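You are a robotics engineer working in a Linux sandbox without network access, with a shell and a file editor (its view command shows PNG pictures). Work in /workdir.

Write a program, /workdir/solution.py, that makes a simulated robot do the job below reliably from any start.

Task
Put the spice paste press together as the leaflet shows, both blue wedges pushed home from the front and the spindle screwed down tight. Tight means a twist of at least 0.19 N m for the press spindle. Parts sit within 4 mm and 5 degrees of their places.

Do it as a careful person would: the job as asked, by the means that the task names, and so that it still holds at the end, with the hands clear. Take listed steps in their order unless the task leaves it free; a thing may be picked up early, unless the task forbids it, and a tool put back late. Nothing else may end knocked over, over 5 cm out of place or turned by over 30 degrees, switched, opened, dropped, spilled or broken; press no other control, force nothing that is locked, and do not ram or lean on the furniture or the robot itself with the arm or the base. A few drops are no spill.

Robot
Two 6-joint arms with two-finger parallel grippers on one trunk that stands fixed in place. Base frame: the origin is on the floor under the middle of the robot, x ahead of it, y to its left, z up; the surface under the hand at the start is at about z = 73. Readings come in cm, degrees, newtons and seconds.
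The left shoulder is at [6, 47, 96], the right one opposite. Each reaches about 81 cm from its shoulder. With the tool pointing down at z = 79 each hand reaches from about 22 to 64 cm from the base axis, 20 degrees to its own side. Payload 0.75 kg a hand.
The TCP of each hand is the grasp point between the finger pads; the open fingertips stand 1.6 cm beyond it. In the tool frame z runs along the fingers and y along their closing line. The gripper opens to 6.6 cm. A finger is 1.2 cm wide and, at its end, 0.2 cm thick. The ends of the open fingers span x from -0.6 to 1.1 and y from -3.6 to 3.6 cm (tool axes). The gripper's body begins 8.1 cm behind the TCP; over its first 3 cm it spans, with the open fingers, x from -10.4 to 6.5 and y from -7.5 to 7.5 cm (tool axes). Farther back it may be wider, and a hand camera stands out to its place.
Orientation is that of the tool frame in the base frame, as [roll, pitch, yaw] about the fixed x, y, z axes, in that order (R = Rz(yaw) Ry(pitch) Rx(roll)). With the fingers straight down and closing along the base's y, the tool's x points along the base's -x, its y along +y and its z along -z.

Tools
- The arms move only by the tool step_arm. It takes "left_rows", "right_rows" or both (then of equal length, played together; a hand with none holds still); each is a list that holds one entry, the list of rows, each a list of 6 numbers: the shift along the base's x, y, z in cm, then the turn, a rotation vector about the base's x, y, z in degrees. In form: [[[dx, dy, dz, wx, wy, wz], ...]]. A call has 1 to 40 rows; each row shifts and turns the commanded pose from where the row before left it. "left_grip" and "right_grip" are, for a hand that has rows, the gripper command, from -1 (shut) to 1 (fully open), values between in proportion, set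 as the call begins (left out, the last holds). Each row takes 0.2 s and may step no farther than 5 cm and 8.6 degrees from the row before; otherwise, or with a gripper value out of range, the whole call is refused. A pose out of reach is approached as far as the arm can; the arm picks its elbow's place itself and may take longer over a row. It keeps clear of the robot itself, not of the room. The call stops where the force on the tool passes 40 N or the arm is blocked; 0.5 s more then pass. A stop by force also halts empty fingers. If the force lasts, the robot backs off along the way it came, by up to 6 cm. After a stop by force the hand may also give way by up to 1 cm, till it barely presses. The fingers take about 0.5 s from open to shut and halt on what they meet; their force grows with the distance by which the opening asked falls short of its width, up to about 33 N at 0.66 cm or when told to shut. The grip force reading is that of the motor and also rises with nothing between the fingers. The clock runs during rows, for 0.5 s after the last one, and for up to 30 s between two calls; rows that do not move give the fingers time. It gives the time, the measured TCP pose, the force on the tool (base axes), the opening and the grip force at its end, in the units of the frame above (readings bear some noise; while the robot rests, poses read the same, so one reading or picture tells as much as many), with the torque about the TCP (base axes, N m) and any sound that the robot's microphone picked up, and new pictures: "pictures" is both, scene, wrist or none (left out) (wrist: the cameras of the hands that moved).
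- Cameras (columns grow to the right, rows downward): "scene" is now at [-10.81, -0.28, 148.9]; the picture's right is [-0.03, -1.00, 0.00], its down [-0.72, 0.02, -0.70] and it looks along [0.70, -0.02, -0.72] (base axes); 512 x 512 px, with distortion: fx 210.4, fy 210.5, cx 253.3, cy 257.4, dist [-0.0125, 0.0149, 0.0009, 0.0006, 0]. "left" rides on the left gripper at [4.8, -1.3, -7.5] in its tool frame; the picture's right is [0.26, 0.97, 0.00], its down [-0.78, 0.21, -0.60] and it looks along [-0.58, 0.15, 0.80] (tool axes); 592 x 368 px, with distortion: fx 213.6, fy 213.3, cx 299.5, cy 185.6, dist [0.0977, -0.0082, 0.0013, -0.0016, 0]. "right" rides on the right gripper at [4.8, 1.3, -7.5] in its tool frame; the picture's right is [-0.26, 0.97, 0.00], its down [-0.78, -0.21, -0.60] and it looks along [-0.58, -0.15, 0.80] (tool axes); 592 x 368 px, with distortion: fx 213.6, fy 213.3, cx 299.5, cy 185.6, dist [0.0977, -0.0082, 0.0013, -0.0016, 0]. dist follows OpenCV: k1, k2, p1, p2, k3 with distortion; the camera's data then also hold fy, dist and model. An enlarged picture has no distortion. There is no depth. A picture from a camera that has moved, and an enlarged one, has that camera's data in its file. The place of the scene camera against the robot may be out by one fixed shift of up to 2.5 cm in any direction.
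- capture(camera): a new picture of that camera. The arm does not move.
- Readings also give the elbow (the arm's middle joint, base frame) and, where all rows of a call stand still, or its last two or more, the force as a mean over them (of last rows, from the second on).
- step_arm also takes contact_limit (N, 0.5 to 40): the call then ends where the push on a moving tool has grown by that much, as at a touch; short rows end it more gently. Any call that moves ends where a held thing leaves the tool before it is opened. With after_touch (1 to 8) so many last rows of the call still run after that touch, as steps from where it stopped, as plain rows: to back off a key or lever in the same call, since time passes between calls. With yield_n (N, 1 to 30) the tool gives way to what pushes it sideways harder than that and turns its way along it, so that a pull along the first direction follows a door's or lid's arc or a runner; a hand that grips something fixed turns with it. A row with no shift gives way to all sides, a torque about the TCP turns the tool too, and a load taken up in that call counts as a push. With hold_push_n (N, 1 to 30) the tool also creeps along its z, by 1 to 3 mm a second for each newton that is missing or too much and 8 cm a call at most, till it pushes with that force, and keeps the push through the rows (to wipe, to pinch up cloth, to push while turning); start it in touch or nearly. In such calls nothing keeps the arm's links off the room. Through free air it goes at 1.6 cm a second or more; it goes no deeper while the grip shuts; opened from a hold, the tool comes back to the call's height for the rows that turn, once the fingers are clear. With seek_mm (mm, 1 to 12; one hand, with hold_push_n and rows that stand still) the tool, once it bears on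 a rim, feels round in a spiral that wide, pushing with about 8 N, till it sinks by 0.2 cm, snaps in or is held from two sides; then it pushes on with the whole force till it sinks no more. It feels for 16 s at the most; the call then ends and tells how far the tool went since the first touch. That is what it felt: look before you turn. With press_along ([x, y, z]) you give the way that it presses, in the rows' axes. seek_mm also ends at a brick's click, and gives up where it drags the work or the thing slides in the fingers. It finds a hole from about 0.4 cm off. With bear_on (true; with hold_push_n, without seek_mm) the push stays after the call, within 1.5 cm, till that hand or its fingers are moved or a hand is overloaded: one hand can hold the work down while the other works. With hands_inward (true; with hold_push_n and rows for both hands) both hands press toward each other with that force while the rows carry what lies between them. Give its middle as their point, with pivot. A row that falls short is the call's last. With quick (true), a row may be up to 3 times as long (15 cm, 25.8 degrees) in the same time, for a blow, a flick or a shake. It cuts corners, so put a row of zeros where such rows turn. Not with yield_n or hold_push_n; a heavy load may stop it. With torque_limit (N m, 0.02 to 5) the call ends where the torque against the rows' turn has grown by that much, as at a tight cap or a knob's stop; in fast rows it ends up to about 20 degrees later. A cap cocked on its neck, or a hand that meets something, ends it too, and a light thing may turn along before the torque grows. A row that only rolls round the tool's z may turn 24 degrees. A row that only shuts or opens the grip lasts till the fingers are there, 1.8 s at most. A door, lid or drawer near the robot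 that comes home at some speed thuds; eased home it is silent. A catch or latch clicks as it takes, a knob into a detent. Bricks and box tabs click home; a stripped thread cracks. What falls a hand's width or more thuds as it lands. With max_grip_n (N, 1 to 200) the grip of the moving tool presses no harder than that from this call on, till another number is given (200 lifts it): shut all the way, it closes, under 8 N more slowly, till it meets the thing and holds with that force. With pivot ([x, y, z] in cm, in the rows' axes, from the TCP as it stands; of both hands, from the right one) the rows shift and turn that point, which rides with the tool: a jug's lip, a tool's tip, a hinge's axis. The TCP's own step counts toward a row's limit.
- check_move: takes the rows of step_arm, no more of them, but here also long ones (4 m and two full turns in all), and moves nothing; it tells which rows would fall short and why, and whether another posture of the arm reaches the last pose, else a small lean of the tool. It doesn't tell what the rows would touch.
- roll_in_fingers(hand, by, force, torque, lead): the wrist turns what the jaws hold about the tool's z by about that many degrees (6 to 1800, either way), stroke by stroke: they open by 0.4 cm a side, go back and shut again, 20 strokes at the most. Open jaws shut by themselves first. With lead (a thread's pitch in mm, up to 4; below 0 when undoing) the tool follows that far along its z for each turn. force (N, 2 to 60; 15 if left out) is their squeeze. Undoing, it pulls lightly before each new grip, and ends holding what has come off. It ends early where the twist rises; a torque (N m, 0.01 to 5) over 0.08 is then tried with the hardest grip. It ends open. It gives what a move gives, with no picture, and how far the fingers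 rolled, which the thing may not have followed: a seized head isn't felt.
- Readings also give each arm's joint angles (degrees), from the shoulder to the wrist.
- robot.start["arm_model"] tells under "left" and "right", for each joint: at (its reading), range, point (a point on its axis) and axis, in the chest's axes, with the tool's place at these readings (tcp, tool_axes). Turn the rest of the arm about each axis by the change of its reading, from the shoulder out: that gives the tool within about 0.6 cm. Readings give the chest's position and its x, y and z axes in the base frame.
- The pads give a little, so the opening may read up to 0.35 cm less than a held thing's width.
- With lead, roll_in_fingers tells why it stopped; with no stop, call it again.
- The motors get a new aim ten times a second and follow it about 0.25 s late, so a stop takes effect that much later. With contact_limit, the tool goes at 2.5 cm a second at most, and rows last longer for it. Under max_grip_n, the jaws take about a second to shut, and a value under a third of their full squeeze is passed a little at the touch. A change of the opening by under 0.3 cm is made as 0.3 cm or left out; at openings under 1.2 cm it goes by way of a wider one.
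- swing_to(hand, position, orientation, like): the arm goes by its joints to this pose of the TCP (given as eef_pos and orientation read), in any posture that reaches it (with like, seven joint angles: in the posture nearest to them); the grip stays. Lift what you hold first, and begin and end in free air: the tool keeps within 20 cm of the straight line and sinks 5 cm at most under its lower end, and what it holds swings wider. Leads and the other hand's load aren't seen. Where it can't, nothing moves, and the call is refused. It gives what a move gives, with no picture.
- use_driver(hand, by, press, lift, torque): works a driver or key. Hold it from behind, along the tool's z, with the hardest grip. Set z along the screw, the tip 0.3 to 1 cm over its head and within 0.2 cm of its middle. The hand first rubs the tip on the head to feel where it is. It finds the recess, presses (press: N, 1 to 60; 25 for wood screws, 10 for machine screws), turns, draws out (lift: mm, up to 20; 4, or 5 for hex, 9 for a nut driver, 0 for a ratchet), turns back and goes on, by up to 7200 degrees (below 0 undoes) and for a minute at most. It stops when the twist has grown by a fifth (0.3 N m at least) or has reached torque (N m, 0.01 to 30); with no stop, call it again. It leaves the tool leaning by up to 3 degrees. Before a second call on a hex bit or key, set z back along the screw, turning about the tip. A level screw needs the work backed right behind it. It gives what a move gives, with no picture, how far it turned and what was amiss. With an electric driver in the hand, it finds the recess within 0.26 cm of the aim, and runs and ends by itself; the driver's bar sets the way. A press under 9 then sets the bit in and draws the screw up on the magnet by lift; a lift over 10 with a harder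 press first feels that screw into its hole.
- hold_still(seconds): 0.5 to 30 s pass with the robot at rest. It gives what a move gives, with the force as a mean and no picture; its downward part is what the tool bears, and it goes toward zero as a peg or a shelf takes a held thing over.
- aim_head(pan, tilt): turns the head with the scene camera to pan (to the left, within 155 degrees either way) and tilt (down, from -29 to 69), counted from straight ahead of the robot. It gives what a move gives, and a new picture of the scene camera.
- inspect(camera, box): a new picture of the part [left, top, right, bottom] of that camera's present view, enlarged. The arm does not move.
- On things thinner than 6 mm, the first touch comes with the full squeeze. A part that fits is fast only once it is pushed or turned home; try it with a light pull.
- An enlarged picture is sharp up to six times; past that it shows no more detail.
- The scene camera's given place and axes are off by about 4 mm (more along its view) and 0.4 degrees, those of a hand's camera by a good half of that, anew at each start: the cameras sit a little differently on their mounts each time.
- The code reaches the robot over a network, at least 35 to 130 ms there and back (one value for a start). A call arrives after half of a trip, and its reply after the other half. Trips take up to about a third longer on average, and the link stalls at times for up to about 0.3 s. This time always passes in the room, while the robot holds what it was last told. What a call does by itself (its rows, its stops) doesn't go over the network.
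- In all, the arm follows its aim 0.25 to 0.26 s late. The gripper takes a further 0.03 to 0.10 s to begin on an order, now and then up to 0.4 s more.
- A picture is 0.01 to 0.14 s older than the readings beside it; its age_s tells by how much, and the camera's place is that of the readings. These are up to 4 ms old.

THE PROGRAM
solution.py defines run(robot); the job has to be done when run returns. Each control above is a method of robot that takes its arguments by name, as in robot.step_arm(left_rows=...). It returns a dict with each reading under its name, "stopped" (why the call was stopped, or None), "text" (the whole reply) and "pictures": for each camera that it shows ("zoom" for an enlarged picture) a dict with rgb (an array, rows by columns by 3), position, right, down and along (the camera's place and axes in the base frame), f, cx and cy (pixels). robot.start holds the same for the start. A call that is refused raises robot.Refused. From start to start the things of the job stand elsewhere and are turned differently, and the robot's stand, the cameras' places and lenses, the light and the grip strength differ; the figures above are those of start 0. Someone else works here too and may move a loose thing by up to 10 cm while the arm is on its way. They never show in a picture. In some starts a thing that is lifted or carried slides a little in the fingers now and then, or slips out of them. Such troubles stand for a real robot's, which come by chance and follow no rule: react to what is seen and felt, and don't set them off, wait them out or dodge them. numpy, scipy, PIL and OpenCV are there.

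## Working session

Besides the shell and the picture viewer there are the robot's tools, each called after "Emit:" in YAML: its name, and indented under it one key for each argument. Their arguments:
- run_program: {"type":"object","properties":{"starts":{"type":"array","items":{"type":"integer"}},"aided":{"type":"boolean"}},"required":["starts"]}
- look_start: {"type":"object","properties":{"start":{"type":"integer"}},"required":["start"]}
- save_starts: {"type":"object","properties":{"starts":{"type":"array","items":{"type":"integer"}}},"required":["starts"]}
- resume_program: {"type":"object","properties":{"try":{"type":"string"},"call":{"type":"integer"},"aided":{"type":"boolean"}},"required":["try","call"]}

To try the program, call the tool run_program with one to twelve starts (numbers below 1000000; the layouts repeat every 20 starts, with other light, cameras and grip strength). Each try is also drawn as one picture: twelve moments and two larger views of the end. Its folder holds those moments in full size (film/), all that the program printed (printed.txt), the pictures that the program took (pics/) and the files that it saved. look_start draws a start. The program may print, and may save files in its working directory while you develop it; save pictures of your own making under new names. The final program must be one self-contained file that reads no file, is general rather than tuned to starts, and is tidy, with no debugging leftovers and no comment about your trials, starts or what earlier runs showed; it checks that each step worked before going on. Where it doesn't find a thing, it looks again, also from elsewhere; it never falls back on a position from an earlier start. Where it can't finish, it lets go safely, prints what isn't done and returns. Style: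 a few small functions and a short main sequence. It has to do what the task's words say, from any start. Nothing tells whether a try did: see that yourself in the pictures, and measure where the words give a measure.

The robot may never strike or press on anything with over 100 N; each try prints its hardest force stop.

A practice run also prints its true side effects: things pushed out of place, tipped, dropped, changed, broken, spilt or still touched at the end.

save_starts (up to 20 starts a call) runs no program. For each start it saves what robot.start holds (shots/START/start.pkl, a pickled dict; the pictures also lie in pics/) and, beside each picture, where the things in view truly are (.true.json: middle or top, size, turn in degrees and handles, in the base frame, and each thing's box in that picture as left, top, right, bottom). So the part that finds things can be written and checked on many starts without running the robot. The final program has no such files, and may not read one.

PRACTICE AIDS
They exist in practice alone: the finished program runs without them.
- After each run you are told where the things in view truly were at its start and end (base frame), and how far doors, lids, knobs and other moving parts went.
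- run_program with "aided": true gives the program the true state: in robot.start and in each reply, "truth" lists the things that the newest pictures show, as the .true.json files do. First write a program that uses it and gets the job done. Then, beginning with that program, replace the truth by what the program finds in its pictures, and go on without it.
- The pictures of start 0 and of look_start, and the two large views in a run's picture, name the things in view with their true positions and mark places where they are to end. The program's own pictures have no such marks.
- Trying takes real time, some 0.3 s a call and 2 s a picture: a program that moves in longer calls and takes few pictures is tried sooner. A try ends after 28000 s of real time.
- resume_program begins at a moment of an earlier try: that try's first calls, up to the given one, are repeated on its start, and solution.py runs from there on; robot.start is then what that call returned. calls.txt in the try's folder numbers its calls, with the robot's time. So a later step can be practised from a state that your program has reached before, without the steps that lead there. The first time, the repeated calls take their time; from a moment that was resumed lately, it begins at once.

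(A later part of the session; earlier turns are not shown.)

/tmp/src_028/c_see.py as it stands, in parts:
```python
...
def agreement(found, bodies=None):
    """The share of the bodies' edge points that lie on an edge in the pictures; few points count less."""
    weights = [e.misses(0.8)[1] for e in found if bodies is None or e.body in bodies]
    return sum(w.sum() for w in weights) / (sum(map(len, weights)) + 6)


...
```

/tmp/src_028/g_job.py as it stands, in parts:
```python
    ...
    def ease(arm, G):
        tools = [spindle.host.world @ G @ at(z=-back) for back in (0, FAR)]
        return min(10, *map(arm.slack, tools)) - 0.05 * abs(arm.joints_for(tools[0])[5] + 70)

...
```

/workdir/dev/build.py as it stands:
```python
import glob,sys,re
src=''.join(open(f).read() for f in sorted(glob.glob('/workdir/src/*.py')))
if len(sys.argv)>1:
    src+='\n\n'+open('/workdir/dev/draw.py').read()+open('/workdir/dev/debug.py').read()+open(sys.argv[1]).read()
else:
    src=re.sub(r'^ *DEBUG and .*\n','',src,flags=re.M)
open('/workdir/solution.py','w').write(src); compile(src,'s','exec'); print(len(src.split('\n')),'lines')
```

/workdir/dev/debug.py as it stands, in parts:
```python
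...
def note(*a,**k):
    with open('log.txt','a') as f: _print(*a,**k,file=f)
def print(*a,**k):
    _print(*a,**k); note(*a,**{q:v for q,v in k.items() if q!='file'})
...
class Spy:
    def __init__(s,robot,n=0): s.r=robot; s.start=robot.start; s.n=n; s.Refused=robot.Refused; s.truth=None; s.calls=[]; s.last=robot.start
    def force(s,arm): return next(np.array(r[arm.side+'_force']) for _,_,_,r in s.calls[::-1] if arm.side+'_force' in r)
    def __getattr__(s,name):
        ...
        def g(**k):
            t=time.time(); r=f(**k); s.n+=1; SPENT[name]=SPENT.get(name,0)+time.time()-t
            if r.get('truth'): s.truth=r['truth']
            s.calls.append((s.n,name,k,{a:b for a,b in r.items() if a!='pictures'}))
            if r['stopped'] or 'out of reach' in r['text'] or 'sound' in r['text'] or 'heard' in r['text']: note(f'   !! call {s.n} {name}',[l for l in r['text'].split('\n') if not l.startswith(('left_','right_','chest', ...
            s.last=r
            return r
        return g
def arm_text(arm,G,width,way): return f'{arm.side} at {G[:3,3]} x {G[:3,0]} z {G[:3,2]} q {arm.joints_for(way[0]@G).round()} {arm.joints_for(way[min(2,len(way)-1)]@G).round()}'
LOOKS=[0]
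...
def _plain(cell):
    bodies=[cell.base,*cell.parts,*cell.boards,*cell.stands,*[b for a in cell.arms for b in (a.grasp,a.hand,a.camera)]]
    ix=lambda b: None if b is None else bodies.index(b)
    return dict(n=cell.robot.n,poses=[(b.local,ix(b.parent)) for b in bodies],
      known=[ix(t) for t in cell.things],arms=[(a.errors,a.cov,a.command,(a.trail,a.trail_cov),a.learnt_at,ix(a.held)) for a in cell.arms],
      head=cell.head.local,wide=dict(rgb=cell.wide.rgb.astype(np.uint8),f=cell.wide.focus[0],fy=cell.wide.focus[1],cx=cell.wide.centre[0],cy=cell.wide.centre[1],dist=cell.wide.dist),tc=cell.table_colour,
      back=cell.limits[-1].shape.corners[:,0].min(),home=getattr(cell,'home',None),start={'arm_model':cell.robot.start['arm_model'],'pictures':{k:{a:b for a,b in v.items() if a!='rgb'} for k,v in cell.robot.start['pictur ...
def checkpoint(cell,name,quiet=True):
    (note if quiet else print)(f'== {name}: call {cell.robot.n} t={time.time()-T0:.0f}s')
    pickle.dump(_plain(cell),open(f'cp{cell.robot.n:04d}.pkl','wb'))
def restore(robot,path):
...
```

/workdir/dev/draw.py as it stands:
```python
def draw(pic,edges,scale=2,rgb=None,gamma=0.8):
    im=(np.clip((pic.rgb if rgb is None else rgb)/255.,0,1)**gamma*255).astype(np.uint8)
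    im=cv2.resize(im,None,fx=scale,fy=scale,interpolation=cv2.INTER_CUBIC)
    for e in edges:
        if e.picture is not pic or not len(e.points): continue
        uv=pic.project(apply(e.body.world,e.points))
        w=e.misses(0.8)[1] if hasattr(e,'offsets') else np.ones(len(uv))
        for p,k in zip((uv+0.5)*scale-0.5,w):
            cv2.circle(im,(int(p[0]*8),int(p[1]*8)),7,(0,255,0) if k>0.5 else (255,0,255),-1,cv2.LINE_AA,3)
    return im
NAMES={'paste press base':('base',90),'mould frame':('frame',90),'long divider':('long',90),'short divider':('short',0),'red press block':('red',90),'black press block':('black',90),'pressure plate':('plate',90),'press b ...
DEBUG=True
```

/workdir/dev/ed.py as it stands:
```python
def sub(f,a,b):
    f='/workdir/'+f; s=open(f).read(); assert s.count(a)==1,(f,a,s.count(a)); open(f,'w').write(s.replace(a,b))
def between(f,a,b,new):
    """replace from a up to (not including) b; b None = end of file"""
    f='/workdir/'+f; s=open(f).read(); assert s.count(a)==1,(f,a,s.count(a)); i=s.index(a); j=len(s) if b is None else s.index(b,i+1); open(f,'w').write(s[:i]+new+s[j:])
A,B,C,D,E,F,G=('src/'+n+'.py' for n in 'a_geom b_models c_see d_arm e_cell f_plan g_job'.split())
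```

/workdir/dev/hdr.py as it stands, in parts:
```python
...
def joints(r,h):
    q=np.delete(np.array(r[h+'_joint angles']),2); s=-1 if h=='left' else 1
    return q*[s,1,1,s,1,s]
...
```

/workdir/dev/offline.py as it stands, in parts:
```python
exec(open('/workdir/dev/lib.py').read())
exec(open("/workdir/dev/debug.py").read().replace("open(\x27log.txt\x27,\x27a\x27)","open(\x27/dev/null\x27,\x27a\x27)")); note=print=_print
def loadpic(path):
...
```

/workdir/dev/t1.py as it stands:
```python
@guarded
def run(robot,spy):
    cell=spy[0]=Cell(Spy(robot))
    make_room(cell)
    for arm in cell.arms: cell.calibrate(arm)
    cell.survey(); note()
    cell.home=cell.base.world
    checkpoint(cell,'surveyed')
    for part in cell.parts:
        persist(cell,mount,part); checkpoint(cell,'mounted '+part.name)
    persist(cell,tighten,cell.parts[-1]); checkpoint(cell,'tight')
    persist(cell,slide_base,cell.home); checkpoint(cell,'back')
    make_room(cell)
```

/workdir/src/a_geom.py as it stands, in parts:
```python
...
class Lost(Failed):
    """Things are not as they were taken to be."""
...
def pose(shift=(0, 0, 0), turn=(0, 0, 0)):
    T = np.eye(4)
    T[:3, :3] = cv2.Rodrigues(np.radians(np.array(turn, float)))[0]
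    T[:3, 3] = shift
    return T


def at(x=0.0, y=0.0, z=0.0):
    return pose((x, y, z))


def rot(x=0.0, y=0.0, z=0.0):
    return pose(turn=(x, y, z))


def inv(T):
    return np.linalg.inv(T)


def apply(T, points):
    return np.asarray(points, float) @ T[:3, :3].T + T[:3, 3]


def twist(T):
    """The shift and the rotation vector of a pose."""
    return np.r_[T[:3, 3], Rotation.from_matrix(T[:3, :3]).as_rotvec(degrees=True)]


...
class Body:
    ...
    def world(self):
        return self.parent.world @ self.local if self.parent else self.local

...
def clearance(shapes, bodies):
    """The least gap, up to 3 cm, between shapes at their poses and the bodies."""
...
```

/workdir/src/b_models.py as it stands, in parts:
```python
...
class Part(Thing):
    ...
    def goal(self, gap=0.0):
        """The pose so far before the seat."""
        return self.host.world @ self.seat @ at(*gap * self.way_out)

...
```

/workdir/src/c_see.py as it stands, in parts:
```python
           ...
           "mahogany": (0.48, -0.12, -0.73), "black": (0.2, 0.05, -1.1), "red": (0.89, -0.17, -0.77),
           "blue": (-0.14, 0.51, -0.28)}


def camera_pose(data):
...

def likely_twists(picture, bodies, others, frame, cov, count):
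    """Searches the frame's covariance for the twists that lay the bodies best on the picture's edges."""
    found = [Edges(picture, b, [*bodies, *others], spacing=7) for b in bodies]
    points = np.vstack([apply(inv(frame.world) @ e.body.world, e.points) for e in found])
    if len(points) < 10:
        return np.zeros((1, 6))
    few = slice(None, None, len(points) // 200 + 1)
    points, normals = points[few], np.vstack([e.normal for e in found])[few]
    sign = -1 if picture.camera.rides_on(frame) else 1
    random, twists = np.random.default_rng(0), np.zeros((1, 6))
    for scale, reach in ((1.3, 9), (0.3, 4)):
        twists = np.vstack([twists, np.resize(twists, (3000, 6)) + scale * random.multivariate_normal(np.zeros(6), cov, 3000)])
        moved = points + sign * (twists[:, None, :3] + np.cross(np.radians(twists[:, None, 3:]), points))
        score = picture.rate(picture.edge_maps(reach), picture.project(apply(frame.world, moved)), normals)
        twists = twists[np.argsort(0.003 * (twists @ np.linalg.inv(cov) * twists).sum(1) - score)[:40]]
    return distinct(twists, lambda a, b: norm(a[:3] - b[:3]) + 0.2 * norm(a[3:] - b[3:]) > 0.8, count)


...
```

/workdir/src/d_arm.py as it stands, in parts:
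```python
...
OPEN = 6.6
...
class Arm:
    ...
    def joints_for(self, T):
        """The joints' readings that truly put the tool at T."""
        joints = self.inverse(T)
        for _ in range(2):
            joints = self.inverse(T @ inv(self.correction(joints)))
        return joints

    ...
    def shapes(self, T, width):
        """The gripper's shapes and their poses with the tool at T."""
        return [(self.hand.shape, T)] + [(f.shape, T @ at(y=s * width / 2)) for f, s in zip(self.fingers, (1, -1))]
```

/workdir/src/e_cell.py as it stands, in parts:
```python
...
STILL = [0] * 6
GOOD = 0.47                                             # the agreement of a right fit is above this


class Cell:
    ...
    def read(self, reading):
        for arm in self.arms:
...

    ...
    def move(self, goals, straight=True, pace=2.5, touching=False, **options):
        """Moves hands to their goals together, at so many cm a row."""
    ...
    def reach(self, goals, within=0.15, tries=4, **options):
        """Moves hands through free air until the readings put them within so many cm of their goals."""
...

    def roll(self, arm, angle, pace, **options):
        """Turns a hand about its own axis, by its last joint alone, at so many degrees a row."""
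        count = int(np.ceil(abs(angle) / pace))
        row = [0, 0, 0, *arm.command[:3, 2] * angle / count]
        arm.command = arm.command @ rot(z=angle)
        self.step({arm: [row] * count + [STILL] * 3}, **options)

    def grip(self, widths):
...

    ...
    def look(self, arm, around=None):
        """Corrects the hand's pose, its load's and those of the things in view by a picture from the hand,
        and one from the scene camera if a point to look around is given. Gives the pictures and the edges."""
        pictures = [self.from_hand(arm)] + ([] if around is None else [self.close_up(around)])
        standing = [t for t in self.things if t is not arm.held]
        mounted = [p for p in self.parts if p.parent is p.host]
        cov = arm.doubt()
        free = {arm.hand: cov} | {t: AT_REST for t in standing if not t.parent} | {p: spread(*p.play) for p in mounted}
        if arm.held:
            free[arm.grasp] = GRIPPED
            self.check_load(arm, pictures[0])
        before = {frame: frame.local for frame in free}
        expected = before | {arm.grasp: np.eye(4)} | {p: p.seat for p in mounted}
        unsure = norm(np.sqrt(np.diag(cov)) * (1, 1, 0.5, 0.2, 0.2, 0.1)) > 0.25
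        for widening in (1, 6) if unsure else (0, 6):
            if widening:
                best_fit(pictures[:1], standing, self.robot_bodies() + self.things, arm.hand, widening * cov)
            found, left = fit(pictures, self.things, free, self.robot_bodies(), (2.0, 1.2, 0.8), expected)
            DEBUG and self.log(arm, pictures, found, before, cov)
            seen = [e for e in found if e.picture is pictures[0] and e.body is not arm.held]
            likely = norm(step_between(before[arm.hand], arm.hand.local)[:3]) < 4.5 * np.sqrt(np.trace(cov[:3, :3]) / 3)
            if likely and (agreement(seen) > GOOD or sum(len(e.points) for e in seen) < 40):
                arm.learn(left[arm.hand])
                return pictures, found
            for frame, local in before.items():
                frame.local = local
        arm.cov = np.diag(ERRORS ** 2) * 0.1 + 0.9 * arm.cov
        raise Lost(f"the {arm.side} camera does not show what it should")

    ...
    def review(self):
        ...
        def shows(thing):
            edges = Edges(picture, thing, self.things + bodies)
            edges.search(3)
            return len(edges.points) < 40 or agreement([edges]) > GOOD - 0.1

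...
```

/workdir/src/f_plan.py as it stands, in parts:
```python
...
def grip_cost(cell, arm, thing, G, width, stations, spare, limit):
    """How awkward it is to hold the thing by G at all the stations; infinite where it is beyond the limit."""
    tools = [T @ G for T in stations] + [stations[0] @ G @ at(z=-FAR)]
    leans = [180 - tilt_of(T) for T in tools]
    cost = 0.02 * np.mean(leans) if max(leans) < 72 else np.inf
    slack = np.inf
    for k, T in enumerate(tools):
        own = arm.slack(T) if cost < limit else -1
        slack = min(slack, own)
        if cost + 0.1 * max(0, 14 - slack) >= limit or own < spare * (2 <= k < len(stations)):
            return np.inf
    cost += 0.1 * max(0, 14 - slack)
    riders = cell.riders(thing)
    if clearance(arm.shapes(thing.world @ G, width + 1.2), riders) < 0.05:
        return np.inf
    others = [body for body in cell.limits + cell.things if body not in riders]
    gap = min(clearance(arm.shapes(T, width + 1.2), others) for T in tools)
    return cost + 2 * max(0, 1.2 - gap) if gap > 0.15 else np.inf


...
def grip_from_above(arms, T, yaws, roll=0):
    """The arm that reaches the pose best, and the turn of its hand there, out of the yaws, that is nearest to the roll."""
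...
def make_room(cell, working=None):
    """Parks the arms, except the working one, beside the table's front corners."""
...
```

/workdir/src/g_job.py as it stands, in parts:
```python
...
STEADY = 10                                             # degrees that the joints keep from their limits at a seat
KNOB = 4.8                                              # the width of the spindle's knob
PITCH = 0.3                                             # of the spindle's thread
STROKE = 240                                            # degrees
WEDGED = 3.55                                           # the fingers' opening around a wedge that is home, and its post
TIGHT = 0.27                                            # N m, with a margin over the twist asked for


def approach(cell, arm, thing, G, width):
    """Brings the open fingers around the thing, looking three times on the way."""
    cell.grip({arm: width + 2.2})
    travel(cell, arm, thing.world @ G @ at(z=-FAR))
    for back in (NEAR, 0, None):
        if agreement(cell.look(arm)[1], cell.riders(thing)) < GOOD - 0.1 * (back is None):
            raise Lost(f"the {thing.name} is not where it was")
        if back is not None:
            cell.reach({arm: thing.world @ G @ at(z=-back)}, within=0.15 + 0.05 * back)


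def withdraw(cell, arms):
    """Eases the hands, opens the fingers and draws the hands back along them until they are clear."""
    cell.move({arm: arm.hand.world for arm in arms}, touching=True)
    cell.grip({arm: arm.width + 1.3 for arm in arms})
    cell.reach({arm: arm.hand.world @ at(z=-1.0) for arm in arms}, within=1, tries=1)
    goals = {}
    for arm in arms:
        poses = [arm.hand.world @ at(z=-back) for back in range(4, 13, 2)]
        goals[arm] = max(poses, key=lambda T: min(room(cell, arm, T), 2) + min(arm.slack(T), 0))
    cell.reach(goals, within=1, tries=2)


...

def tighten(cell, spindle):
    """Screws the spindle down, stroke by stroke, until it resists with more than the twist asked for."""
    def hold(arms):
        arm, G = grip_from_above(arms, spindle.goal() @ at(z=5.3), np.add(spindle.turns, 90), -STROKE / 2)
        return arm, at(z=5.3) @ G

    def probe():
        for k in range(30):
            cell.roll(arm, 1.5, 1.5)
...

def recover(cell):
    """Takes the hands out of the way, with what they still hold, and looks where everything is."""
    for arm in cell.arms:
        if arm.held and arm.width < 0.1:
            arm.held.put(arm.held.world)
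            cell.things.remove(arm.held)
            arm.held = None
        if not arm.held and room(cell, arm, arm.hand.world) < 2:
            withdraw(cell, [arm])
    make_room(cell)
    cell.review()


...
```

```bash
cd /workdir
python3 - <<'E'
exec(open('dev/ed.py').read())
sub(C,'''def likely_twists(''','''def plausible(found, bodies=None):
    """Whether the pictures agree with the bodies' poses, as far as they show enough to tell."""
    count = sum(len(e.points) for e in found if bodies is None or e.body in bodies)
    return agreement(found, bodies) + 14 / (count + 1) > GOOD


def likely_twists(''')
sub(C,'''           "blue": (-0.14, 0.51, -0.28)}
''','''           "blue": (-0.14, 0.51, -0.28)}
GOOD = 0.47                                             # the agreement of a right fit is above this
''')
sub(E,'''GOOD = 0.47                                             # the agreement of a right fit is above this
''','')
sub(E,'''(agreement(seen) > GOOD or sum(len(e.points) for e in seen) < 40):''','plausible(seen):')
sub(E,'''    def roll(self''','''    def ease(self, arms):
        """Takes all push out of the hands' commands, so that they neither press nor creep."""
        self.move({arm: arm.hand.world for arm in arms}, touching=True)

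    def roll(self''')
sub(G,'''    cell.move({arm: arm.hand.world for arm in arms}, touching=True)
''','''    cell.ease(arms)
''')
sub(F,'''    others = [body for body in cell.limits + cell.things if body not in riders]
    gap = min(clearance(arm.shapes(T, width + 1.2), others) for T in tools)
''','''    others = [body for body in cell.limits + cell.things if body not in riders]
    gap = min(clearance(arm.shapes(T, width + 1.2), others) for T in tools)
    gap = min(gap, clearance(arm.shapes(thing.world @ G, width), [body for body in riders if body is not thing]))
''')
between(G,'def tighten(','def recover(','''def turn_down(cell, arm):
    """Turns the held knob through one stroke, by single degrees where it resists. Gives whether it has come tight."""
    width, slow = arm.width, 0
    for _ in range(100):
        if slow:
            cell.roll(arm, 1, 1)
            DEBUG and note("   feel %.1f %.2f %.2f" % (arm.joints[5], arm.torque, arm.width))
            if arm.torque > TIGHT or arm.width > width + 0.2:
                return True
        elif arm.joints[5] < STROKE - 10:
            try:
                cell.roll(arm, min(60, STROKE - arm.joints[5]), 4, torque_limit=0.2)
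            except Lost:
                slow = 8
        else:
            break
        slow = max(slow - 1, 3 * (arm.torque > TIGHT / 2))
    return False


def tighten(cell, spindle):
    """Screws the spindle down, stroke by stroke, until it resists with well over the twist asked for."""
    def hold(arms):
        arm, G = grip_from_above(arms, spindle.goal() @ KNOB, np.add(spindle.turns, 90), -STROKE)
        return arm, KNOB @ G

    arm, G = hold(cell.arms)
    make_room(cell, arm)
    approach(cell, arm, spindle, G, OPEN)
    for _ in range(15):
        cell.ease([arm])
        cell.grip({arm: 0})
        if not 3.8 < arm.width < 4.9:
            raise Lost("the fingers missed the knob")
        start = arm.joints[5]
        tight = turn_down(cell, arm)
        turned = arm.joints[5] - start
        spindle.seat = spindle.local = spindle.local @ pose(-Z * PITCH * turned / 360, -Z * turned)
        DEBUG and note("stroke", round(turned), arm.width, arm.torque, twist(spindle.seat))
        if tight:
            break
        cell.ease([arm])
        cell.grip({arm: OPEN})
        cell.roll(arm, arm.joints_for(spindle.world @ hold([arm])[1])[5] - arm.joints[5], 8)
        cell.look(arm, spindle.world[:3, 3])
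        cell.reach({arm: spindle.world @ hold([arm])[1]})
    withdraw(cell, [arm])
    cell.look(arm, spindle.world[:3, 3])
    DEBUG and print("tight", tight, "%.2f %.2f" % (spindle.seat[2, 3], spindle.local[2, 3]), end=" ")
    if not tight or spindle.local[2, 3] > DOWN + 0.35:
        raise Lost("the spindle is not down tight")


''')
between(G,'KNOB = 4.8','\n\n\ndef approach','''WEDGED = 3.55                                           # the fingers' opening around a wedge that is home, and its post
KNOB = at(z=5.4)                                        # where the spindle is held to turn it
PITCH, DOWN = 0.3, -0.7                                 # of the spindle's thread, and its end's height on the beam when down
STROKE = 125                                            # degrees of the wrist's roll, either way
TIGHT = 0.55                                            # N m as read: the twist asked for, the joint's friction and a margin''')
sub(E,'''            return len(edges.points) < 40 or agreement([edges]) > GOOD - 0.1''','''            return plausible([edges]) or agreement([edges]) > GOOD - 0.1''')
# truth logging
sub('dev/debug.py','''    pickle.dump(_plain(cell)''','''    note('   truth',truth_text(cell.robot.truths))
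    pickle.dump(_plain(cell)''')
sub('dev/debug.py','''s.truth=None;''','''s.truth=None; s.truths={};''')
sub('dev/debug.py','''            if r.get('truth'): s.truth=r['truth']''','''            if r.get('truth'): s.truth=r['truth']; s.truths=r['truth'] if name=='inspect' else s.truths''')
sub('dev/debug.py','''def arm_text(''','''def truth_text(tr):
    return ''
def arm_text(''')
E
python3 - <<'E'
import json,glob
f=sorted(glob.glob('/workdir/shots/0/pics/*scene*.true.json'))[0]
d=json.load(open(f)); print(type(d)); print(json.dumps(d)[:1500])
E
ls runs | head -50 | tr '\n' ' '
```

```text
<class 'dict'>
{"time_s": 0.0, "things": [{"name": "paste press base", "centre": [52.0, 2.0, 80.7], "size": [24.0, 14.0, 15.4], "yaw": -90.0, "tilt": 0, "foot_top_z": [73.0, 88.4], "box": [219, 246, 273, 283]}, {"name": "mould frame", "centre": [64.2, 37.5, 75.5], "size": [15.0, 10.4, 3.4], "yaw": -90.0, "tilt": 0, "foot_top_z": [73.8, 77.2], "box": [157, 241, 193, 261]}, {"name": "long divider", "centre": [54.5, 37.5, 75.5], "size": [14.1, 0.4, 3.4], "yaw": -90.0, "tilt": 0, "foot_top_z": [73.8, 77.2], "box": [154, 262, 186, 268]}, {"name": "short divider", "centre": [48.8, 37.5, 75.5], "size": [9.5, 0.4, 3.4], "yaw": -90.0, "tilt": 0, "foot_top_z": [73.8, 77.2], "box": [156, 272, 179, 277]}, {"name": "red press block", "centre": [48.4, -17.4, 76.1], "size": [6.3, 4.0, 4.6], "yaw": 2.0, "tilt": 0, "foot_top_z": [73.8, 78.4], "box": [283, 266, 295, 281]}, {"name": "red press block", "centre": [49.0, -32.2, 76.1], "size": [6.3, 4.0, 4.6], "yaw": 2.0, "tilt": 0, "foot_top_z": [73.8, 78.4], "box": [314, 265, 328, 279]}, {"name": "black press block", "centre": [48.7, -24.8, 76.1], "size": [6.3, 4.0, 4.6], "yaw": 2.0, "tilt": 0, "foot_top_z": [73.8, 78.4], "box": [299, 265, 312, 280]},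 {"name": "black press block", "centre": [49.3, -39.6, 76.1], "size": [6.3, 4.0, 4.6], "yaw": 2.0, "tilt": 0, "foot_top_z": [73.8, 78.4], "box": [330, 264, 345, 278]}, {"name": "pressure plate", "centre": [66.0, -27.7, 74.9], "size": [21.6, 6.6, 2.3], "yaw": -88.0, "tilt": 0, "foot_top_z": [73.8, 76.1], "box": [284
002_start1 003_start0 004_start0 004_start1 004_start2 004_start3 004_start4 004_start5 004_start6 004_start7 004_start8 004_start9 005_start0 006_start0 007_start12 008_start12 009_start0 009_start4 009_start9 010_start0 010_start4 011_start0 012_start0 013_start0 014_start0 015_start0 016_start0 017_start0 018_start0 019_start0 020_start0 021_start0 022_start0 023_start0 024_start0 025_start0 026_start0 027_start0 027_start1 027_start2 028_start0 028_start1 028_start2 028_start3 028_start4 028_start5 028_start6 028_start7 029_start0 030_start0 
```

```bash
cd /workdir; python3 - <<'E'
import pickle,glob
for f in sorted(glob.glob('runs/*/calls.pkl'))[::-1]:
    try: calls=pickle.load(open(f,'rb'))[0]
    except Exception as e: continue
    tr=[(n,nm,r['truth']) for n,nm,_,r in calls if r.get('truth')]
    if tr:
        print(f,len(calls),len(tr)); t=[x for x in tr if x[1]=='inspect'][-1]; print(t[0],t[1],type(t[2])); print(str(t[2])[:900]); break
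E
```

```text
(no output)
```

```bash
cd /workdir; python3 - <<'E'
exec(open('dev/ed.py').read())
sub('dev/debug.py','''    return ''
''','''    try:
        tr=tr['things'] if isinstance(tr,dict) else tr
        b=[t for t in tr if 'base' in t['name']][0]; a=(b['yaw']+180)%180-90; B=at(*b['centre'][:2],0)@rot(z=a); out=f"base {b['centre'][:2]} {a:.0f};"
        for t in tr:
            p=apply(inv(B),t['centre'])
            if t is not b and abs(p[0])<9 and abs(p[1])<13: out+=f" {t['name'].split()[0][:3]}{t['name'].split()[-1][:3]} {p[0]:.1f} {p[1]:.1f} {p[2]:.1f} y{(t['yaw']-a+45)%90-45:.0f} t{t['tilt']};"
        return out
    except Exception as e: return repr(e)
''')
E
python3 dev/build.py dev/t1.py
```

```text
1631 lines
```

Emit:
run_program:
  starts: [20,21,22,23,24,25,26,27,28,29]
  aided: true

```text
start 20: the program ran to its end; ended at 1635 s after 1255 calls; force stops 0; side effects: none; picture: runs/035_start20/film.png
truly, at the start (base frame, cm): paste press base middle [52.0, 2.0, 80.7], turned -90.0 degrees; mould frame middle [64.2, 37.5, 75.5], turned -90.0 degrees; long divider middle [54.5, 37.5, 75.5], turned -90.0 degrees; short divider middle [48.8, 37.5, 75.5], turned -90.0 degrees; red press block middle [48.4, -17.4, 76.1], turned 2.0 degrees; red press block middle [49.0, -32.2, 76.1], turned 2.0 degrees; black press block middle [48.7, -24.8, 76.1], turned 2.0 degrees; black press block middle [49.3, -39.6, 76.1], turned 2.0 degrees; pressure plate middle [66.0, -27.7, 74.9], turned -88.0 degrees; press beam middle [57.5, -28.1, 74.9], turned -88.0 degrees; locking wedge middle [51.9, 25.0, 74.7], turned -90.0 degrees; locking wedge middle [51.9, 19.8, 74.7], turned -90.0 degrees; press spindle middle [64.5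, 22.0, 77.9], turned -90.0 degrees; parts board middle [57.5, -28.1, 73.4], turned -88.0 degrees
truly, at the end (base frame, cm): paste press base middle [33.3, 3.3, 80.7], turned -91.0 degrees; mould frame middle [33.3, 3.3, 78.2], turned -91.0 degrees; red press block middle [31.0, 6.9, 78.8], turned -91.0 degrees; black press block middle [31.1, 0.1, 78.8], turned 89.0 degrees; pressure plate middle [33.4, 3.3, 82.2], turned 89.0 degrees; press beam middle [33.3, 3.3, 85.3], turned -91.0 degrees; locking wedge middle [33.2, -6.7, 87.1], turned -92.0 degrees; locking wedge middle [33.4, 13.2, 87.1], turned -93.0 degrees; press spindle middle [33.3, 3.3, 86.6], turned -91.0 degrees
truly, parts that move: second towel arm turns from 0 (shut) to 122 (open) degrees: 77 at the start, 77 to 77 on the way, 77 at the end
mould:1 long :1   slipped 0.41 0.72 [-0.13 -0.23 -0.    1.13  0.72 -0.43]
short:1 red b:1   slipped 0.59 0.72 [ 0.28  0.16 -0.84  1.21  0.68  0.35]
  slipped 0.62 0.74 [-0.06 -0.05  0.35 -0.91 -2.67 -0.28]
  slipped 0.44 0.63 [ 0.07  0.11 -0.52 -0.62 -2.41 -0.19]
  slipped 0.53 0.66 [-0.02 -0.04  0.15 -0.05 -0.68 -0.13]
  slipped 0.55 0.68 [ 0.14  0.07 -0.4   2.27  1.72  0.25]
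  slipped 0.59 0.72 [-0.19 -0.1   0.64 -1.57 -2.86 -0.24]
  slipped 0.46 0.73 [ 0.26  0.17 -0.89  3.4  -0.96 -0.39]
  slipped 0.55 0.72 [-0.16 -0.13  0.49  0.19 -2.81  0.39]
  slipped 0.53 0.73 [ 0.07  0.14 -0.69  1.38  2.53  0.46]
  slipped 0.54 0.76 [-0.14 -0.06  0.59 -2.53 -3.64 -0.92]
  slipped 0.52 0.67 [-0.15 -0.01  0.27 -1.13  1.12 -1.02]
  slipped 0.51 0.69 [ 0.21  0.07 -0.46  0.41  1.12  0.61]
  slipped 0.61 0.74 [-0.17 -0.12  0.51 -0.83 -4.02  0.36]
  slipped 0.61 0.73 [ 0.28  0.15 -0.77  2.84  4.3   0.39]
  slipped 0.53 0.75 [-0.32 -0.03  0.38 -2.48 -3.64 -1.05]
Looking again: the red block did not go in
== lost: call 635 t=1495s
  slipped 0.60 0.73 [-0.11 -0.12  0.54 -0.88 -1.33  0.91]
red b:1 black:1 black:1 press:1 beam:1 wedge:1 pinch 3.55 wedge:1 pinch 3.55 spind:1 tight True -0.72 -0.70 Looking again: the fingers do not hold the base
== lost: call 1241 t=2905s
EXC ValueError('cannot reshape array of size 0 into shape (0,newaxis,2)')

start 21: the program ran to its end; ended at 873 s after 695 calls; force stops 0; side effects: none; picture: runs/035_start21/film.png
truly, at the start (base frame, cm): paste press base middle [52.0, -3.0, 80.7], turned -90.0 degrees; mould frame middle [64.2, 32.5, 75.5], turned -90.0 degrees; long divider middle [54.5, 32.5, 75.5], turned -90.0 degrees; short divider middle [48.8, 32.5, 75.5], turned -90.0 degrees; red press block middle [49.8, -24.8, 76.1], turned -4.0 degrees; red press block middle [48.8, -39.6, 76.1], turned -4.0 degrees; black press block middle [49.3, -32.2, 76.1], turned -4.0 degrees; black press block middle [48.4, -47.0, 76.1], turned -4.0 degrees; pressure plate middle [66.2, -37.0, 74.9], turned -94.0 degrees; press beam middle [57.8, -36.5, 74.9], turned -94.0 degrees; locking wedge middle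 [51.9, 20.0, 74.7], turned -90.0 degrees; locking wedge middle [51.9, 14.8, 74.7], turned -90.0 degrees; press spindle middle [64.5, 17.0, 77.9], turned -90.0 degrees; parts board middle [58.0, 26.5, 75.4], turned -90.0 degrees
truly, at the end (base frame, cm): paste press base middle [34.8, 2.0, 80.7], turned -92.0 degrees; mould frame middle [34.8, 2.1, 78.2], turned -92.0 degrees; red press block middle [32.6, 5.5, 78.8], turned -92.0 degrees; black press block middle [32.5, -1.2, 78.8], turned 88.0 degrees; pressure plate middle [34.9, 2.1, 82.2], turned 88.0 degrees; press beam middle [34.9, 2.0, 85.3], turned 89.0 degrees; locking wedge middle [34.7, -7.9, 87.1], turned -92.0 degrees; locking wedge middle [58.8, 15.9, 74.7], turned -89.0 degrees; press spindle middle [64.5, 17.0, 77.9], turned -90.0 degrees
truly, parts that move: second towel arm turns from 0 (shut) to 122 (open) degrees: 77 at the start, 77 to 77 on the way, 77 at the end
mould:2 long :1 short:1 red b:1 red b:1 black:1   slipped 0.58 0.72 [ 0.15  0.08 -0.73  2.44  0.77 -0.41]
  slipped 0.48 0.66 [-0.13 -0.06  0.17  2.15 -2.06  0.22]
  slipped 0.61 0.74 [-0.07 -0.08  0.43 -3.32  2.6   0.02]
black:3 press:2 beam:1 wedge:1 pinch 3.54 Looking again: the wedge is not where it was
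== lost: call 682 t=1452s
EXC ValueError('cannot reshape array of size 0 into shape (0,newaxis,2)')

start 22: the program ran to its end; ended at 1256 s after 883 calls; force stops 0; side effects: none; picture: runs/035_start22/film.png
truly, at the start (base frame, cm): paste press base middle [52.0, 2.0, 80.7], turned -90.0 degrees; mould frame middle [64.2, 37.5, 75.5], turned -90.0 degrees; long divider middle [54.5, 37.5, 75.5], turned -90.0 degrees; short divider middle [48.8, 37.5, 75.5], turned -90.0 degrees; red press block middle [48.3, -17.2, 76.1], turned 4.0 degrees; red press block middle [49.2, -32.0, 76.1], turned 4.0 degrees; black press block middle [48.8, -24.6, 76.1], turned 4.0 degrees; black press block middle [49.7, -39.4, 76.1], turned 4.0 degrees; pressure plate middle [66.2, -27.2, 74.9], turned -86.0 degrees; press beam middle [57.7, -27.8, 74.9], turned -86.0 degrees; locking wedge middle [51.9, 25.0, 74.7], turned -90.0 degrees; locking wedge middle [51.9, 19.8, 74.7], turned -90.0 degrees; press spindle middle [64.5, 22.0, 77.9], turned -90.0 degrees; parts board middle [57.7, -27.8, 73.4], turned -86.0 degrees; parts board middle [58.0, 31.5, 75.4], turned -90.0 degrees
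truly, at the end (base frame, cm): paste press base middle [51.2, 2.0, 80.7], turned -90.0 degrees; mould frame middle [51.3, 2.0, 78.2], turned -89.0 degrees; long divider middle [51.3, 2.1, 78.2], turned -89.0 degrees; short divider middle [51.3, 2.0, 78.2], turned -179.0 degrees; red press block middle [49.0, 5.5, 78.8], turned -89.0 degrees; black press block middle [49.2, -1.5, 78.8], turned 91.0 degrees; pressure plate middle [51.3, 2.0, 82.2], turned -90.0 degrees; press beam middle [51.2, 2.0, 85.3], turned -90.0 degrees; locking wedge middle [51.3, -8.0, 87.1], turned -86.0 degrees; locking wedge middle [51.0, 12.0, 87.1], turned -88.0 degrees; press spindle middle [51.2, 2.0, 86.6], turned -151.0 degrees
truly, parts that move: second towel arm turns from 0 (shut) to 122 (open) degrees: 77 at the start, 77 to 77 on the way, 77 at the end; lowest towel arm turns from 0 (shut) to 122 (open) degrees: 42 at the start, 42 to 42 on the way, 42 at the end
mould:1 long :1 short:1 red b:2 red b:1 Looking again: the black block is not where it was
== lost: call 283 t=667s
gone: black block
black:1   slipped 0.50 0.65 [ 0.19  0.04 -0.46  0.45 -3.77  0.97]
  slipped 0.58 0.70 [-0.13 -0.1   0.39  0.54  0.82  0.05]
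black:2   slipped 0.58 0.75 [-0.15  0.08  0.03  0.21  5.72  0.04]
press:2 beam:1 wedge:1 pinch 3.53 wedge:1 pinch 3.53 spind:1 tight True -0.70 -0.73

start 23: the program ran to its end; ended at 1140 s after 830 calls; force stops 0; side effects: none; picture: runs/035_start23/film.png
truly, at the start (base frame, cm): paste press base middle [52.0, 7.0, 80.7], turned -90.0 degrees; mould frame middle [64.2, 42.5, 75.5], turned -90.0 degrees; long divider middle [54.5, 42.5, 75.5], turned -90.0 degrees; short divider middle [48.8, 42.5, 75.5], turned -90.0 degrees; red press block middle [50.3, -14.6, 76.1], turned -7.0 degrees; red press block middle [48.4, -29.3, 76.1], turned -7.0 degrees; black press block middle [49.4, -21.9, 76.1], turned -7.0 degrees; black press block middle [47.5, -36.6, 76.1], turned -7.0 degrees; pressure plate middle [65.9, -27.8, 74.9], turned -97.0 degrees; press beam middle [57.5, -26.7, 74.9], turned -97.0 degrees; locking wedge middle [51.9, 30.0, 74.7], turned -90.0 degrees; locking wedge middle [51.9, 24.8, 74.7], turned -90.0 degrees; press spindle middle [64.5, 27.0, 77.9], turned -90.0 degrees; parts board middle [57.5, -26.7, 73.4], turned -97.0 degrees
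truly, at the end (base frame, cm): paste press base middle [51.0, 7.3, 80.7], turned -91.0 degrees; mould frame middle [51.1, 7.4, 78.2], turned -91.0 degrees; long divider middle [51.1, 7.4, 78.2], turned -91.0 degrees; short divider middle [51.1, 7.4, 78.2], turned 179.0 degrees; red press block middle [48.7, 10.8, 78.8], turned -91.0 degrees; black press block middle [48.9, 4.1, 78.8], turned 89.0 degrees; pressure plate middle [51.0, 7.2, 82.2], turned -91.0 degrees; press beam middle [51.1, 7.4, 85.3], turned -91.0 degrees; locking wedge middle [50.8, -2.6, 87.1], turned -91.0 degrees; locking wedge middle [51.2, 17.3, 87.1], turned -89.0 degrees; press spindle middle [51.1, 7.4, 86.6], turned -91.0 degrees
truly, parts that move: second towel arm turns from 0 (shut) to 122 (open) degrees: 77 at the start, 77 to 77 on the way, 77 at the end; lowest towel arm turns from 0 (shut) to 122 (open) degrees: 42 at the start, 42 to 42 on the way, 42 at the end
mould:1 long :1 short:1 red b:1 red b:2 black:1   slipped 0.57 0.69 [ 0.16  0.06 -0.79  2.4   0.54 -0.03]
  slipped 0.58 0.73 [-0.17 -0.1   0.55 -0.76  0.68  0.03]
black:1 press:1 beam:1 wedge:1 pinch 3.55 wedge:1 pinch 3.55 spind:1 tight True -0.71 -0.74

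start 24: the program ran to its end; ended at 1268 s after 842 calls; force stops 0; side effects: none; picture: runs/035_start24/film.png
truly, at the start (base frame, cm): paste press base middle [57.0, 2.0, 80.7], turned -90.0 degrees; mould frame middle [69.2, 37.5, 75.5], turned -90.0 degrees; long divider middle [59.5, 37.5, 75.5], turned -90.0 degrees; short divider middle [53.8, 37.5, 75.5], turned -90.0 degrees; red press block middle [53.8, -17.9, 76.1], turned -2.0 degrees; red press block middle [53.3, -32.7, 76.1], turned -2.0 degrees; black press block middle [53.5, -25.3, 76.1], turned -2.0 degrees; black press block middle [53.0, -40.1, 76.1], turned -2.0 degrees; pressure plate middle [70.6, -29.6, 74.9], turned -92.0 degrees; press beam middle [62.1, -29.3, 74.9], turned -92.0 degrees; locking wedge middle [56.9, 25.0, 74.7], turned -90.0 degrees; locking wedge middle [56.9, 19.8, 74.7], turned -90.0 degrees; press spindle middle [69.5, 22.0, 77.9], turned -90.0 degrees; parts board middle [63.0, 31.5, 75.4], turned -90.0 degrees
truly, at the end (base frame, cm): paste press base middle [56.2, 2.7, 80.7], turned -90.0 degrees; mould frame middle [56.2, 2.8, 78.2], turned -90.0 degrees; long divider middle [56.3, 2.8, 78.2], turned 90.0 degrees; short divider middle [56.2, 2.9, 78.2], turned 0.0 degrees; red press block middle [53.9, 6.3, 78.8], turned -90.0 degrees; black press block middle [54.1, -0.5, 78.8], turned -90.0 degrees; pressure plate middle [56.3, 2.8, 82.2], turned 90.0 degrees; press beam middle [56.2, 2.8, 85.3], turned -90.0 degrees; locking wedge middle [56.2, -7.3, 87.1], turned -86.0 degrees; locking wedge middle [56.2, 12.7, 87.1], turned -90.0 degrees; press spindle middle [56.2, 2.8, 86.6], turned -90.0 degrees
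truly, parts that move: second towel arm turns from 0 (shut) to 122 (open) degrees: 77 at the start, 77 to 77 on the way, 77 at the end; lowest towel arm turns from 0 (shut) to 122 (open) degrees: 42 at the start, 42 to 42 on the way, 42 at the end
mould:1 long :1 short:1 Looking again: stopped in row 8 (right hand): the held thing left the tool
== lost: call 192 t=511s
gone: red block
red b:1 red b:1 black:1 black:1   slipped 0.46 0.75 [-0.21  0.13  0.   -0.47  6.29  0.47]
press:2 beam:1 wedge:1 pinch 3.53 wedge:1 pinch 3.53 spind:1 tight True -0.71 -0.69

start 25: the program ran to its end; ended at 577 s after 484 calls; force stops 1, the hardest at 40 N; side effects: rp plate is still touched; picture: runs/035_start25/film.png
truly, at the start (base frame, cm): paste press base middle [52.0, 2.0, 80.7], turned -90.0 degrees; mould frame middle [64.2, 37.5, 75.5], turned -90.0 degrees; long divider middle [54.5, 37.5, 75.5], turned -90.0 degrees; short divider middle [48.8, 37.5, 75.5], turned -90.0 degrees; red press block middle [48.5, -17.0, 76.1], turned -1.0 degrees; red press block middle [48.3, -31.8, 76.1], turned -1.0 degrees; black press block middle [48.4, -24.4, 76.1], turned -1.0 degrees; black press block middle [48.2, -39.2, 76.1], turned -1.0 degrees; pressure plate middle [65.5, -28.3, 74.9], turned -91.0 degrees; press beam middle [57.0, -28.2, 74.9], turned -91.0 degrees; locking wedge middle [51.9, 25.0, 74.7], turned -90.0 degrees; locking wedge middle [51.9, 19.8, 74.7], turned -90.0 degrees; press spindle middle [64.5, 22.0, 77.9], turned -90.0 degrees; parts board middle [57.0, -28.2, 73.4], turned -91.0 degrees; parts board middle [58.0, 31.5, 75.4], turned -90.0 degrees
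truly, at the end (base frame, cm): paste press base middle [29.8, -5.2, 80.7], turned -89.0 degrees; mould frame middle [29.8, -5.1, 78.2], turned -89.0 degrees; long divider middle [29.8, -5.1, 78.2], turned -89.0 degrees; short divider middle [29.9, -5.1, 78.2], turned -179.0 degrees; red press block middle [27.4, -1.7, 78.8], turned -90.0 degrees; black press block middle [27.7, -8.5, 78.8], turned -89.0 degrees; pressure plate middle [29.5, -5.8, 85.3], turned -88.0 degrees; press beam middle [57.0, -28.2, 74.9], turned -91.0 degrees; locking wedge middle [52.0, 25.0, 74.7], turned -90.0 degrees; locking wedge middle [52.0, 19.8, 74.7], turned -90.0 degrees; press spindle middle [64.6, 22.0, 77.9], turned -90.0 degrees; parts board middle [57.0, -28.2, 73.4], turned -91.0 degrees
truly, parts that move: second towel arm turns from 0 (shut) to 122 (open) degrees: 77 at the start, 77 to 77 on the way, 77 at the end
mould:1 long :1 short:1 red b:1 red b:1 black:1 black:1   slipped 0.61 0.77 [-0.2  -0.03  0.1   0.6   6.15 -0.1 ]
  slipped 0.56 0.76 [-0.2  -0.01  0.06  0.08  6.04  0.13]
  slipped 0.28 0.75 [-0.03  0.01  0.01 -1.03 13.14 -1.98]
  slipped 0.30 0.73 [ 0.07  0.02  0.02 -1.4  12.85 -2.1 ]
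  slipped 0.36 0.74 [-0.07 -0.02  0.11 -2.35 13.22 -0.67]
Looking again: the pressure plate cannot be brought to its place
== lost: call 473 t=991s
Looking again: stopped in row 8 (right hand): the force on the tool passed its limit at 40 N (the readings are from after the stop)
== lost: call 474 t=996s
gone: base
EXC ValueError('cannot reshape array of size 0 into shape (0,newaxis,2)')

start 26: the program ran to its end; ended at 1202 s after 818 calls; force stops 0; side effects: none; picture: runs/035_start26/film.png
truly, at the start (base frame, cm): paste press base middle [52.0, 2.0, 80.7], turned -90.0 degrees; mould frame middle [64.7, 40.3, 75.5], turned -90.0 degrees; long divider middle [55.0, 40.2, 75.5], turned -90.0 degrees; short divider middle [49.3, 40.2, 75.5], turned -90.0 degrees; red press block middle [49.3, -16.4, 76.1], turned 0.0 degrees; red press block middle [49.3, -31.2, 76.1], turned 0.0 degrees; black press block middle [49.3, -23.8, 76.1], turned 0.0 degrees; black press block middle [49.3, -38.6, 76.1], turned 0.0 degrees; pressure plate middle [66.5, -27.5, 74.9], turned -90.0 degrees; press beam middle [58.0, -27.5, 74.9], turned -90.0 degrees; locking wedge middle [52.5, 27.7, 74.7], turned -90.0 degrees; locking wedge middle [52.5, 22.5, 74.7], turned -90.0 degrees; press spindle middle [65.1, 24.8, 77.9], turned -90.0 degrees; parts board middle [58.0, -27.5, 73.4], turned -90.0 degrees; parts board middle [58.6, 34.3, 75.4], turned -90.0 degrees
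truly, at the end (base frame, cm): paste press base middle [31.9, 2.1, 80.7], turned -91.0 degrees; mould frame middle [31.8, 2.0, 78.2], turned -91.0 degrees; red press block middle [29.7, 5.6, 78.8], turned -91.0 degrees; black press block middle [29.4, -1.4, 78.8], turned 89.0 degrees; pressure plate middle [31.9, 2.1, 82.2], turned -91.0 degrees; press beam middle [31.9, 2.1, 85.3], turned -91.0 degrees; locking wedge middle [31.8, -7.9, 87.1], turned -91.0 degrees; locking wedge middle [32.0, 12.1, 87.1], turned -92.0 degrees; press spindle middle [31.9, 2.1, 86.6], turned -92.0 degrees
truly, parts that move: second towel arm turns from 0 (shut) to 122 (open) degrees: 77 at the start, 77 to 77 on the way, 77 at the end; lowest towel arm turns from 0 (shut) to 122 (open) degrees: 42 at the start, 42 to 42 on the way, 42 at the end
mould:1   slipped 0.44 0.72 [ 0.08  0.19 -0.28  2.53  2.02 -0.11]
long :1 short:1 red b:1 red b:1 black:1 black:1 press:1 beam:1 wedge:1 pinch 3.53 wedge:1 pinch 3.53 spind:1 tight True -0.67 -0.69 Looking again: the fingers do not hold the base
== lost: call 808 t=1970s
EXC ValueError('cannot reshape array of size 0 into shape (0,newaxis,2)')

start 27: the program ran to its end; ended at 670 s after 535 calls; force stops 0; side effects: none; picture: runs/035_start27/film.png
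truly, at the start (base frame, cm): paste press base middle [57.0, -3.0, 80.7], turned -90.0 degrees; mould frame middle [69.2, 32.5, 75.5], turned -90.0 degrees; long divider middle [59.5, 32.5, 75.5], turned -90.0 degrees; short divider middle [53.8, 32.5, 75.5], turned -90.0 degrees; red press block middle [54.4, -22.9, 76.1], turned -3.0 degrees; red press block middle [53.5, -37.7, 76.1], turned -3.0 degrees; black press block middle [54.0, -30.3, 76.1], turned -3.0 degrees; black press block middle [53.1, -45.1, 76.1], turned -3.0 degrees; pressure plate middle [70.9, -35.0, 74.9], turned -93.0 degrees; press beam middle [62.4, -34.5, 74.9], turned -93.0 degrees; locking wedge middle [56.9, 20.0, 74.7], turned -90.0 degrees; locking wedge middle [56.9, 14.8, 74.7], turned -90.0 degrees; press spindle middle [69.5, 17.0, 77.9], turned -90.0 degrees; parts board middle [62.4, -34.5, 73.4], turned -93.0 degrees; parts board middle [63.0, 26.5, 75.4], turned -90.0 degrees
truly, at the end (base frame, cm): paste press base middle [33.2, 1.0, 80.7], turned -92.0 degrees; mould frame middle [33.2, 0.9, 78.2], turned -91.0 degrees; long divider middle [33.2, 0.9, 78.2], turned 88.0 degrees; short divider middle [33.1, 1.0, 78.2], turned 179.0 degrees; red press block middle [35.7, 4.4, 78.8], turned 89.0 degrees; red press block middle [30.9, 4.4, 78.8], turned -91.0 degrees; black press block middle [30.8, -2.5, 78.8], turned -91.0 degrees; pressure plate middle [32.8, 0.9, 83.4], turned 90.0 degrees; press beam middle [62.4, -34.5, 74.9], turned -93.0 degrees; locking wedge middle [56.9, 20.0, 74.7], turned -90.0 degrees; locking wedge middle [56.9, 14.8, 74.7], turned -90.0 degrees; press spindle middle [69.5, 17.0, 77.9], turned -90.0 degrees
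truly, parts that move: second towel arm turns from 0 (shut) to 122 (open) degrees: 77 at the start, 77 to 77 on the way, 77 at the end
mould:1 long :1 short:1 red b:1 red b:1 black:1 black:1   slipped 0.35 0.78 [-0.33  0.17  0.08 -0.37 12.26 -0.09]
  slipped 0.36 0.78 [ 0.32  0.   -0.09 -0.75  5.55 -1.89]
Looking again: stopped in row 3 (right hand): the held thing left the tool
== lost: call 493 t=1040s
gone: long divider
Looking again: the long divider was not found
== lost: call 503 t=1058s
gone: long divider
Looking again: the long divider was not found
== lost: call 511 t=1078s
gone: long divider
Looking again: the long divider was not found
== lost: call 519 t=1095s
gone: long divider
Looking again: the long divider was not found
== lost: call 527 t=1111s
gone: long divider
Looking again: the long divider was not found
== lost: call 535 t=1127s
EXC Failed('it went wrong again and again')

start 28: the program ran to its end; ended at 715 s after 577 calls; force stops 0; side effects: none; picture: runs/035_start28/film.png
truly, at the start (base frame, cm): paste press base middle [57.0, 2.0, 80.7], turned -90.0 degrees; mould frame middle [69.2, 37.5, 75.5], turned -90.0 degrees; long divider middle [59.5, 37.5, 75.5], turned -90.0 degrees; short divider middle [53.8, 37.5, 75.5], turned -90.0 degrees; red press block middle [54.3, -19.2, 76.1], turned -5.0 degrees; red press block middle [53.0, -34.0, 76.1], turned -5.0 degrees; black press block middle [53.7, -26.6, 76.1], turned -5.0 degrees; black press block middle [52.4, -41.3, 76.1], turned -5.0 degrees; pressure plate middle [70.5, -31.8, 74.9], turned -95.0 degrees; press beam middle [62.0, -31.0, 74.9], turned -95.0 degrees; locking wedge middle [56.9, 25.0, 74.7], turned -90.0 degrees; locking wedge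 middle [56.9, 19.8, 74.7], turned -90.0 degrees; press spindle middle [69.5, 22.0, 77.9], turned -90.0 degrees; parts board middle [63.0, 31.5, 75.4], turned -90.0 degrees; parts board middle [62.0, -31.0, 73.4], turned -95.0 degrees
truly, at the end (base frame, cm): paste press base middle [31.9, 2.9, 80.7], turned -89.0 degrees; mould frame middle [31.9, 2.9, 78.2], turned -89.0 degrees; red press block middle [29.4, 6.4, 78.8], turned 91.0 degrees; black press block middle [29.6, -0.6, 78.8], turned -89.0 degrees; pressure plate middle [32.0, 3.0, 82.2], turned 91.0 degrees; press beam middle [31.9, 2.9, 85.3], turned -89.0 degrees; locking wedge middle [32.2, -7.1, 87.1], turned -89.0 degrees; locking wedge middle [63.1, 20.1, 74.7], turned -91.0 degrees; press spindle middle [69.5, 22.0, 77.9], turned -90.0 degrees
truly, parts that move: second towel arm turns from 0 (shut) to 122 (open) degrees: 77 at the start, 77 to 77 on the way, 77 at the end
mould:1 long :1 short:1   slipped 0.57 0.73 [ 0.08  0.24 -0.56  1.02 -0.4   0.06]
red b:1 red b:1 black:1 black:1 press:1 beam:1 wedge:1 pinch 3.55 Looking again: the wedge is not where it was
== lost: call 564 t=1150s
EXC ValueError('cannot reshape array of size 0 into shape (0,newaxis,2)')

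start 29: the program ran to its end; ended at 587 s after 440 calls; force stops 2, the hardest at 40 N; side effects: rp plate is still touched; picture: runs/035_start29/film.png
truly, at the start (base frame, cm): paste press base middle [52.0, 7.0, 80.7], turned -90.0 degrees; mould frame middle [64.2, 42.5, 75.5], turned -90.0 degrees; long divider middle [54.5, 42.5, 75.5], turned -90.0 degrees; short divider middle [48.8, 42.5, 75.5], turned -90.0 degrees; red press block middle [49.4, -13.2, 76.1], turned -2.0 degrees; red press block middle [48.9, -28.0, 76.1], turned -2.0 degrees; black press block middle [49.1, -20.6, 76.1], turned -2.0 degrees; black press block middle [48.7, -35.4, 76.1], turned -2.0 degrees; pressure plate middle [66.2, -24.9, 74.9], turned -92.0 degrees; press beam middle [57.7, -24.6, 74.9], turned -92.0 degrees; locking wedge middle [51.9, 30.0, 74.7], turned -90.0 degrees; locking wedge middle [51.9, 24.8, 74.7], turned -90.0 degrees; press spindle middle [64.5, 27.0, 77.9], turned -90.0 degrees; parts board middle [58.0, 36.5, 75.4], turned -90.0 degrees
truly, at the end (base frame, cm): paste press base middle [32.3, 3.9, 80.7], turned -90.0 degrees; mould frame middle [32.4, 4.0, 78.2], turned -90.0 degrees; long divider middle [32.5, 4.0, 78.2], turned 90.0 degrees; short divider middle [32.4, 4.0, 78.2], turned 0.0 degrees; red press block middle [34.7, 7.5, 78.8], turned 90.0 degrees; red press block middle [30.2, 7.4, 78.8], turned -90.0 degrees; black press block middle [34.8, 0.7, 78.8], turned -90.0 degrees; black press block middle [30.3, 0.5, 78.8], turned 90.0 degrees; pressure plate middle [22.1, -43.4, 102.1], turned -90.0 degrees; press beam middle [57.7, -24.6, 74.9], turned -92.0 degrees; locking wedge middle [52.0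, 30.0, 74.7], turned -90.0 degrees; locking wedge middle [51.9, 24.8, 74.7], turned -90.0 degrees; press spindle middle [64.5, 27.0, 77.9], turned -90.0 degrees
truly, parts that move: second towel arm turns from 0 (shut) to 122 (open) degrees: 77 at the start, 77 to 77 on the way, 77 at the end
Looking again: the mould frame is not where it was
== lost: call 62 t=231s
gone: mould frame
mould:1 long :1 short:1 red b:1 red b:1 black:1 black:1 Looking again: stopped in row 5 (right hand): the force on the tool passed its limit at 40 N (the readings are from after the stop)
== lost: call 429 t=969s
Looking again: stopped in row 10 (right hand): the force on the tool passed its limit at 40 N (the readings are from after the stop)
== lost: call 430 t=973s
EXC Failed('the right hand found no clear way')
```

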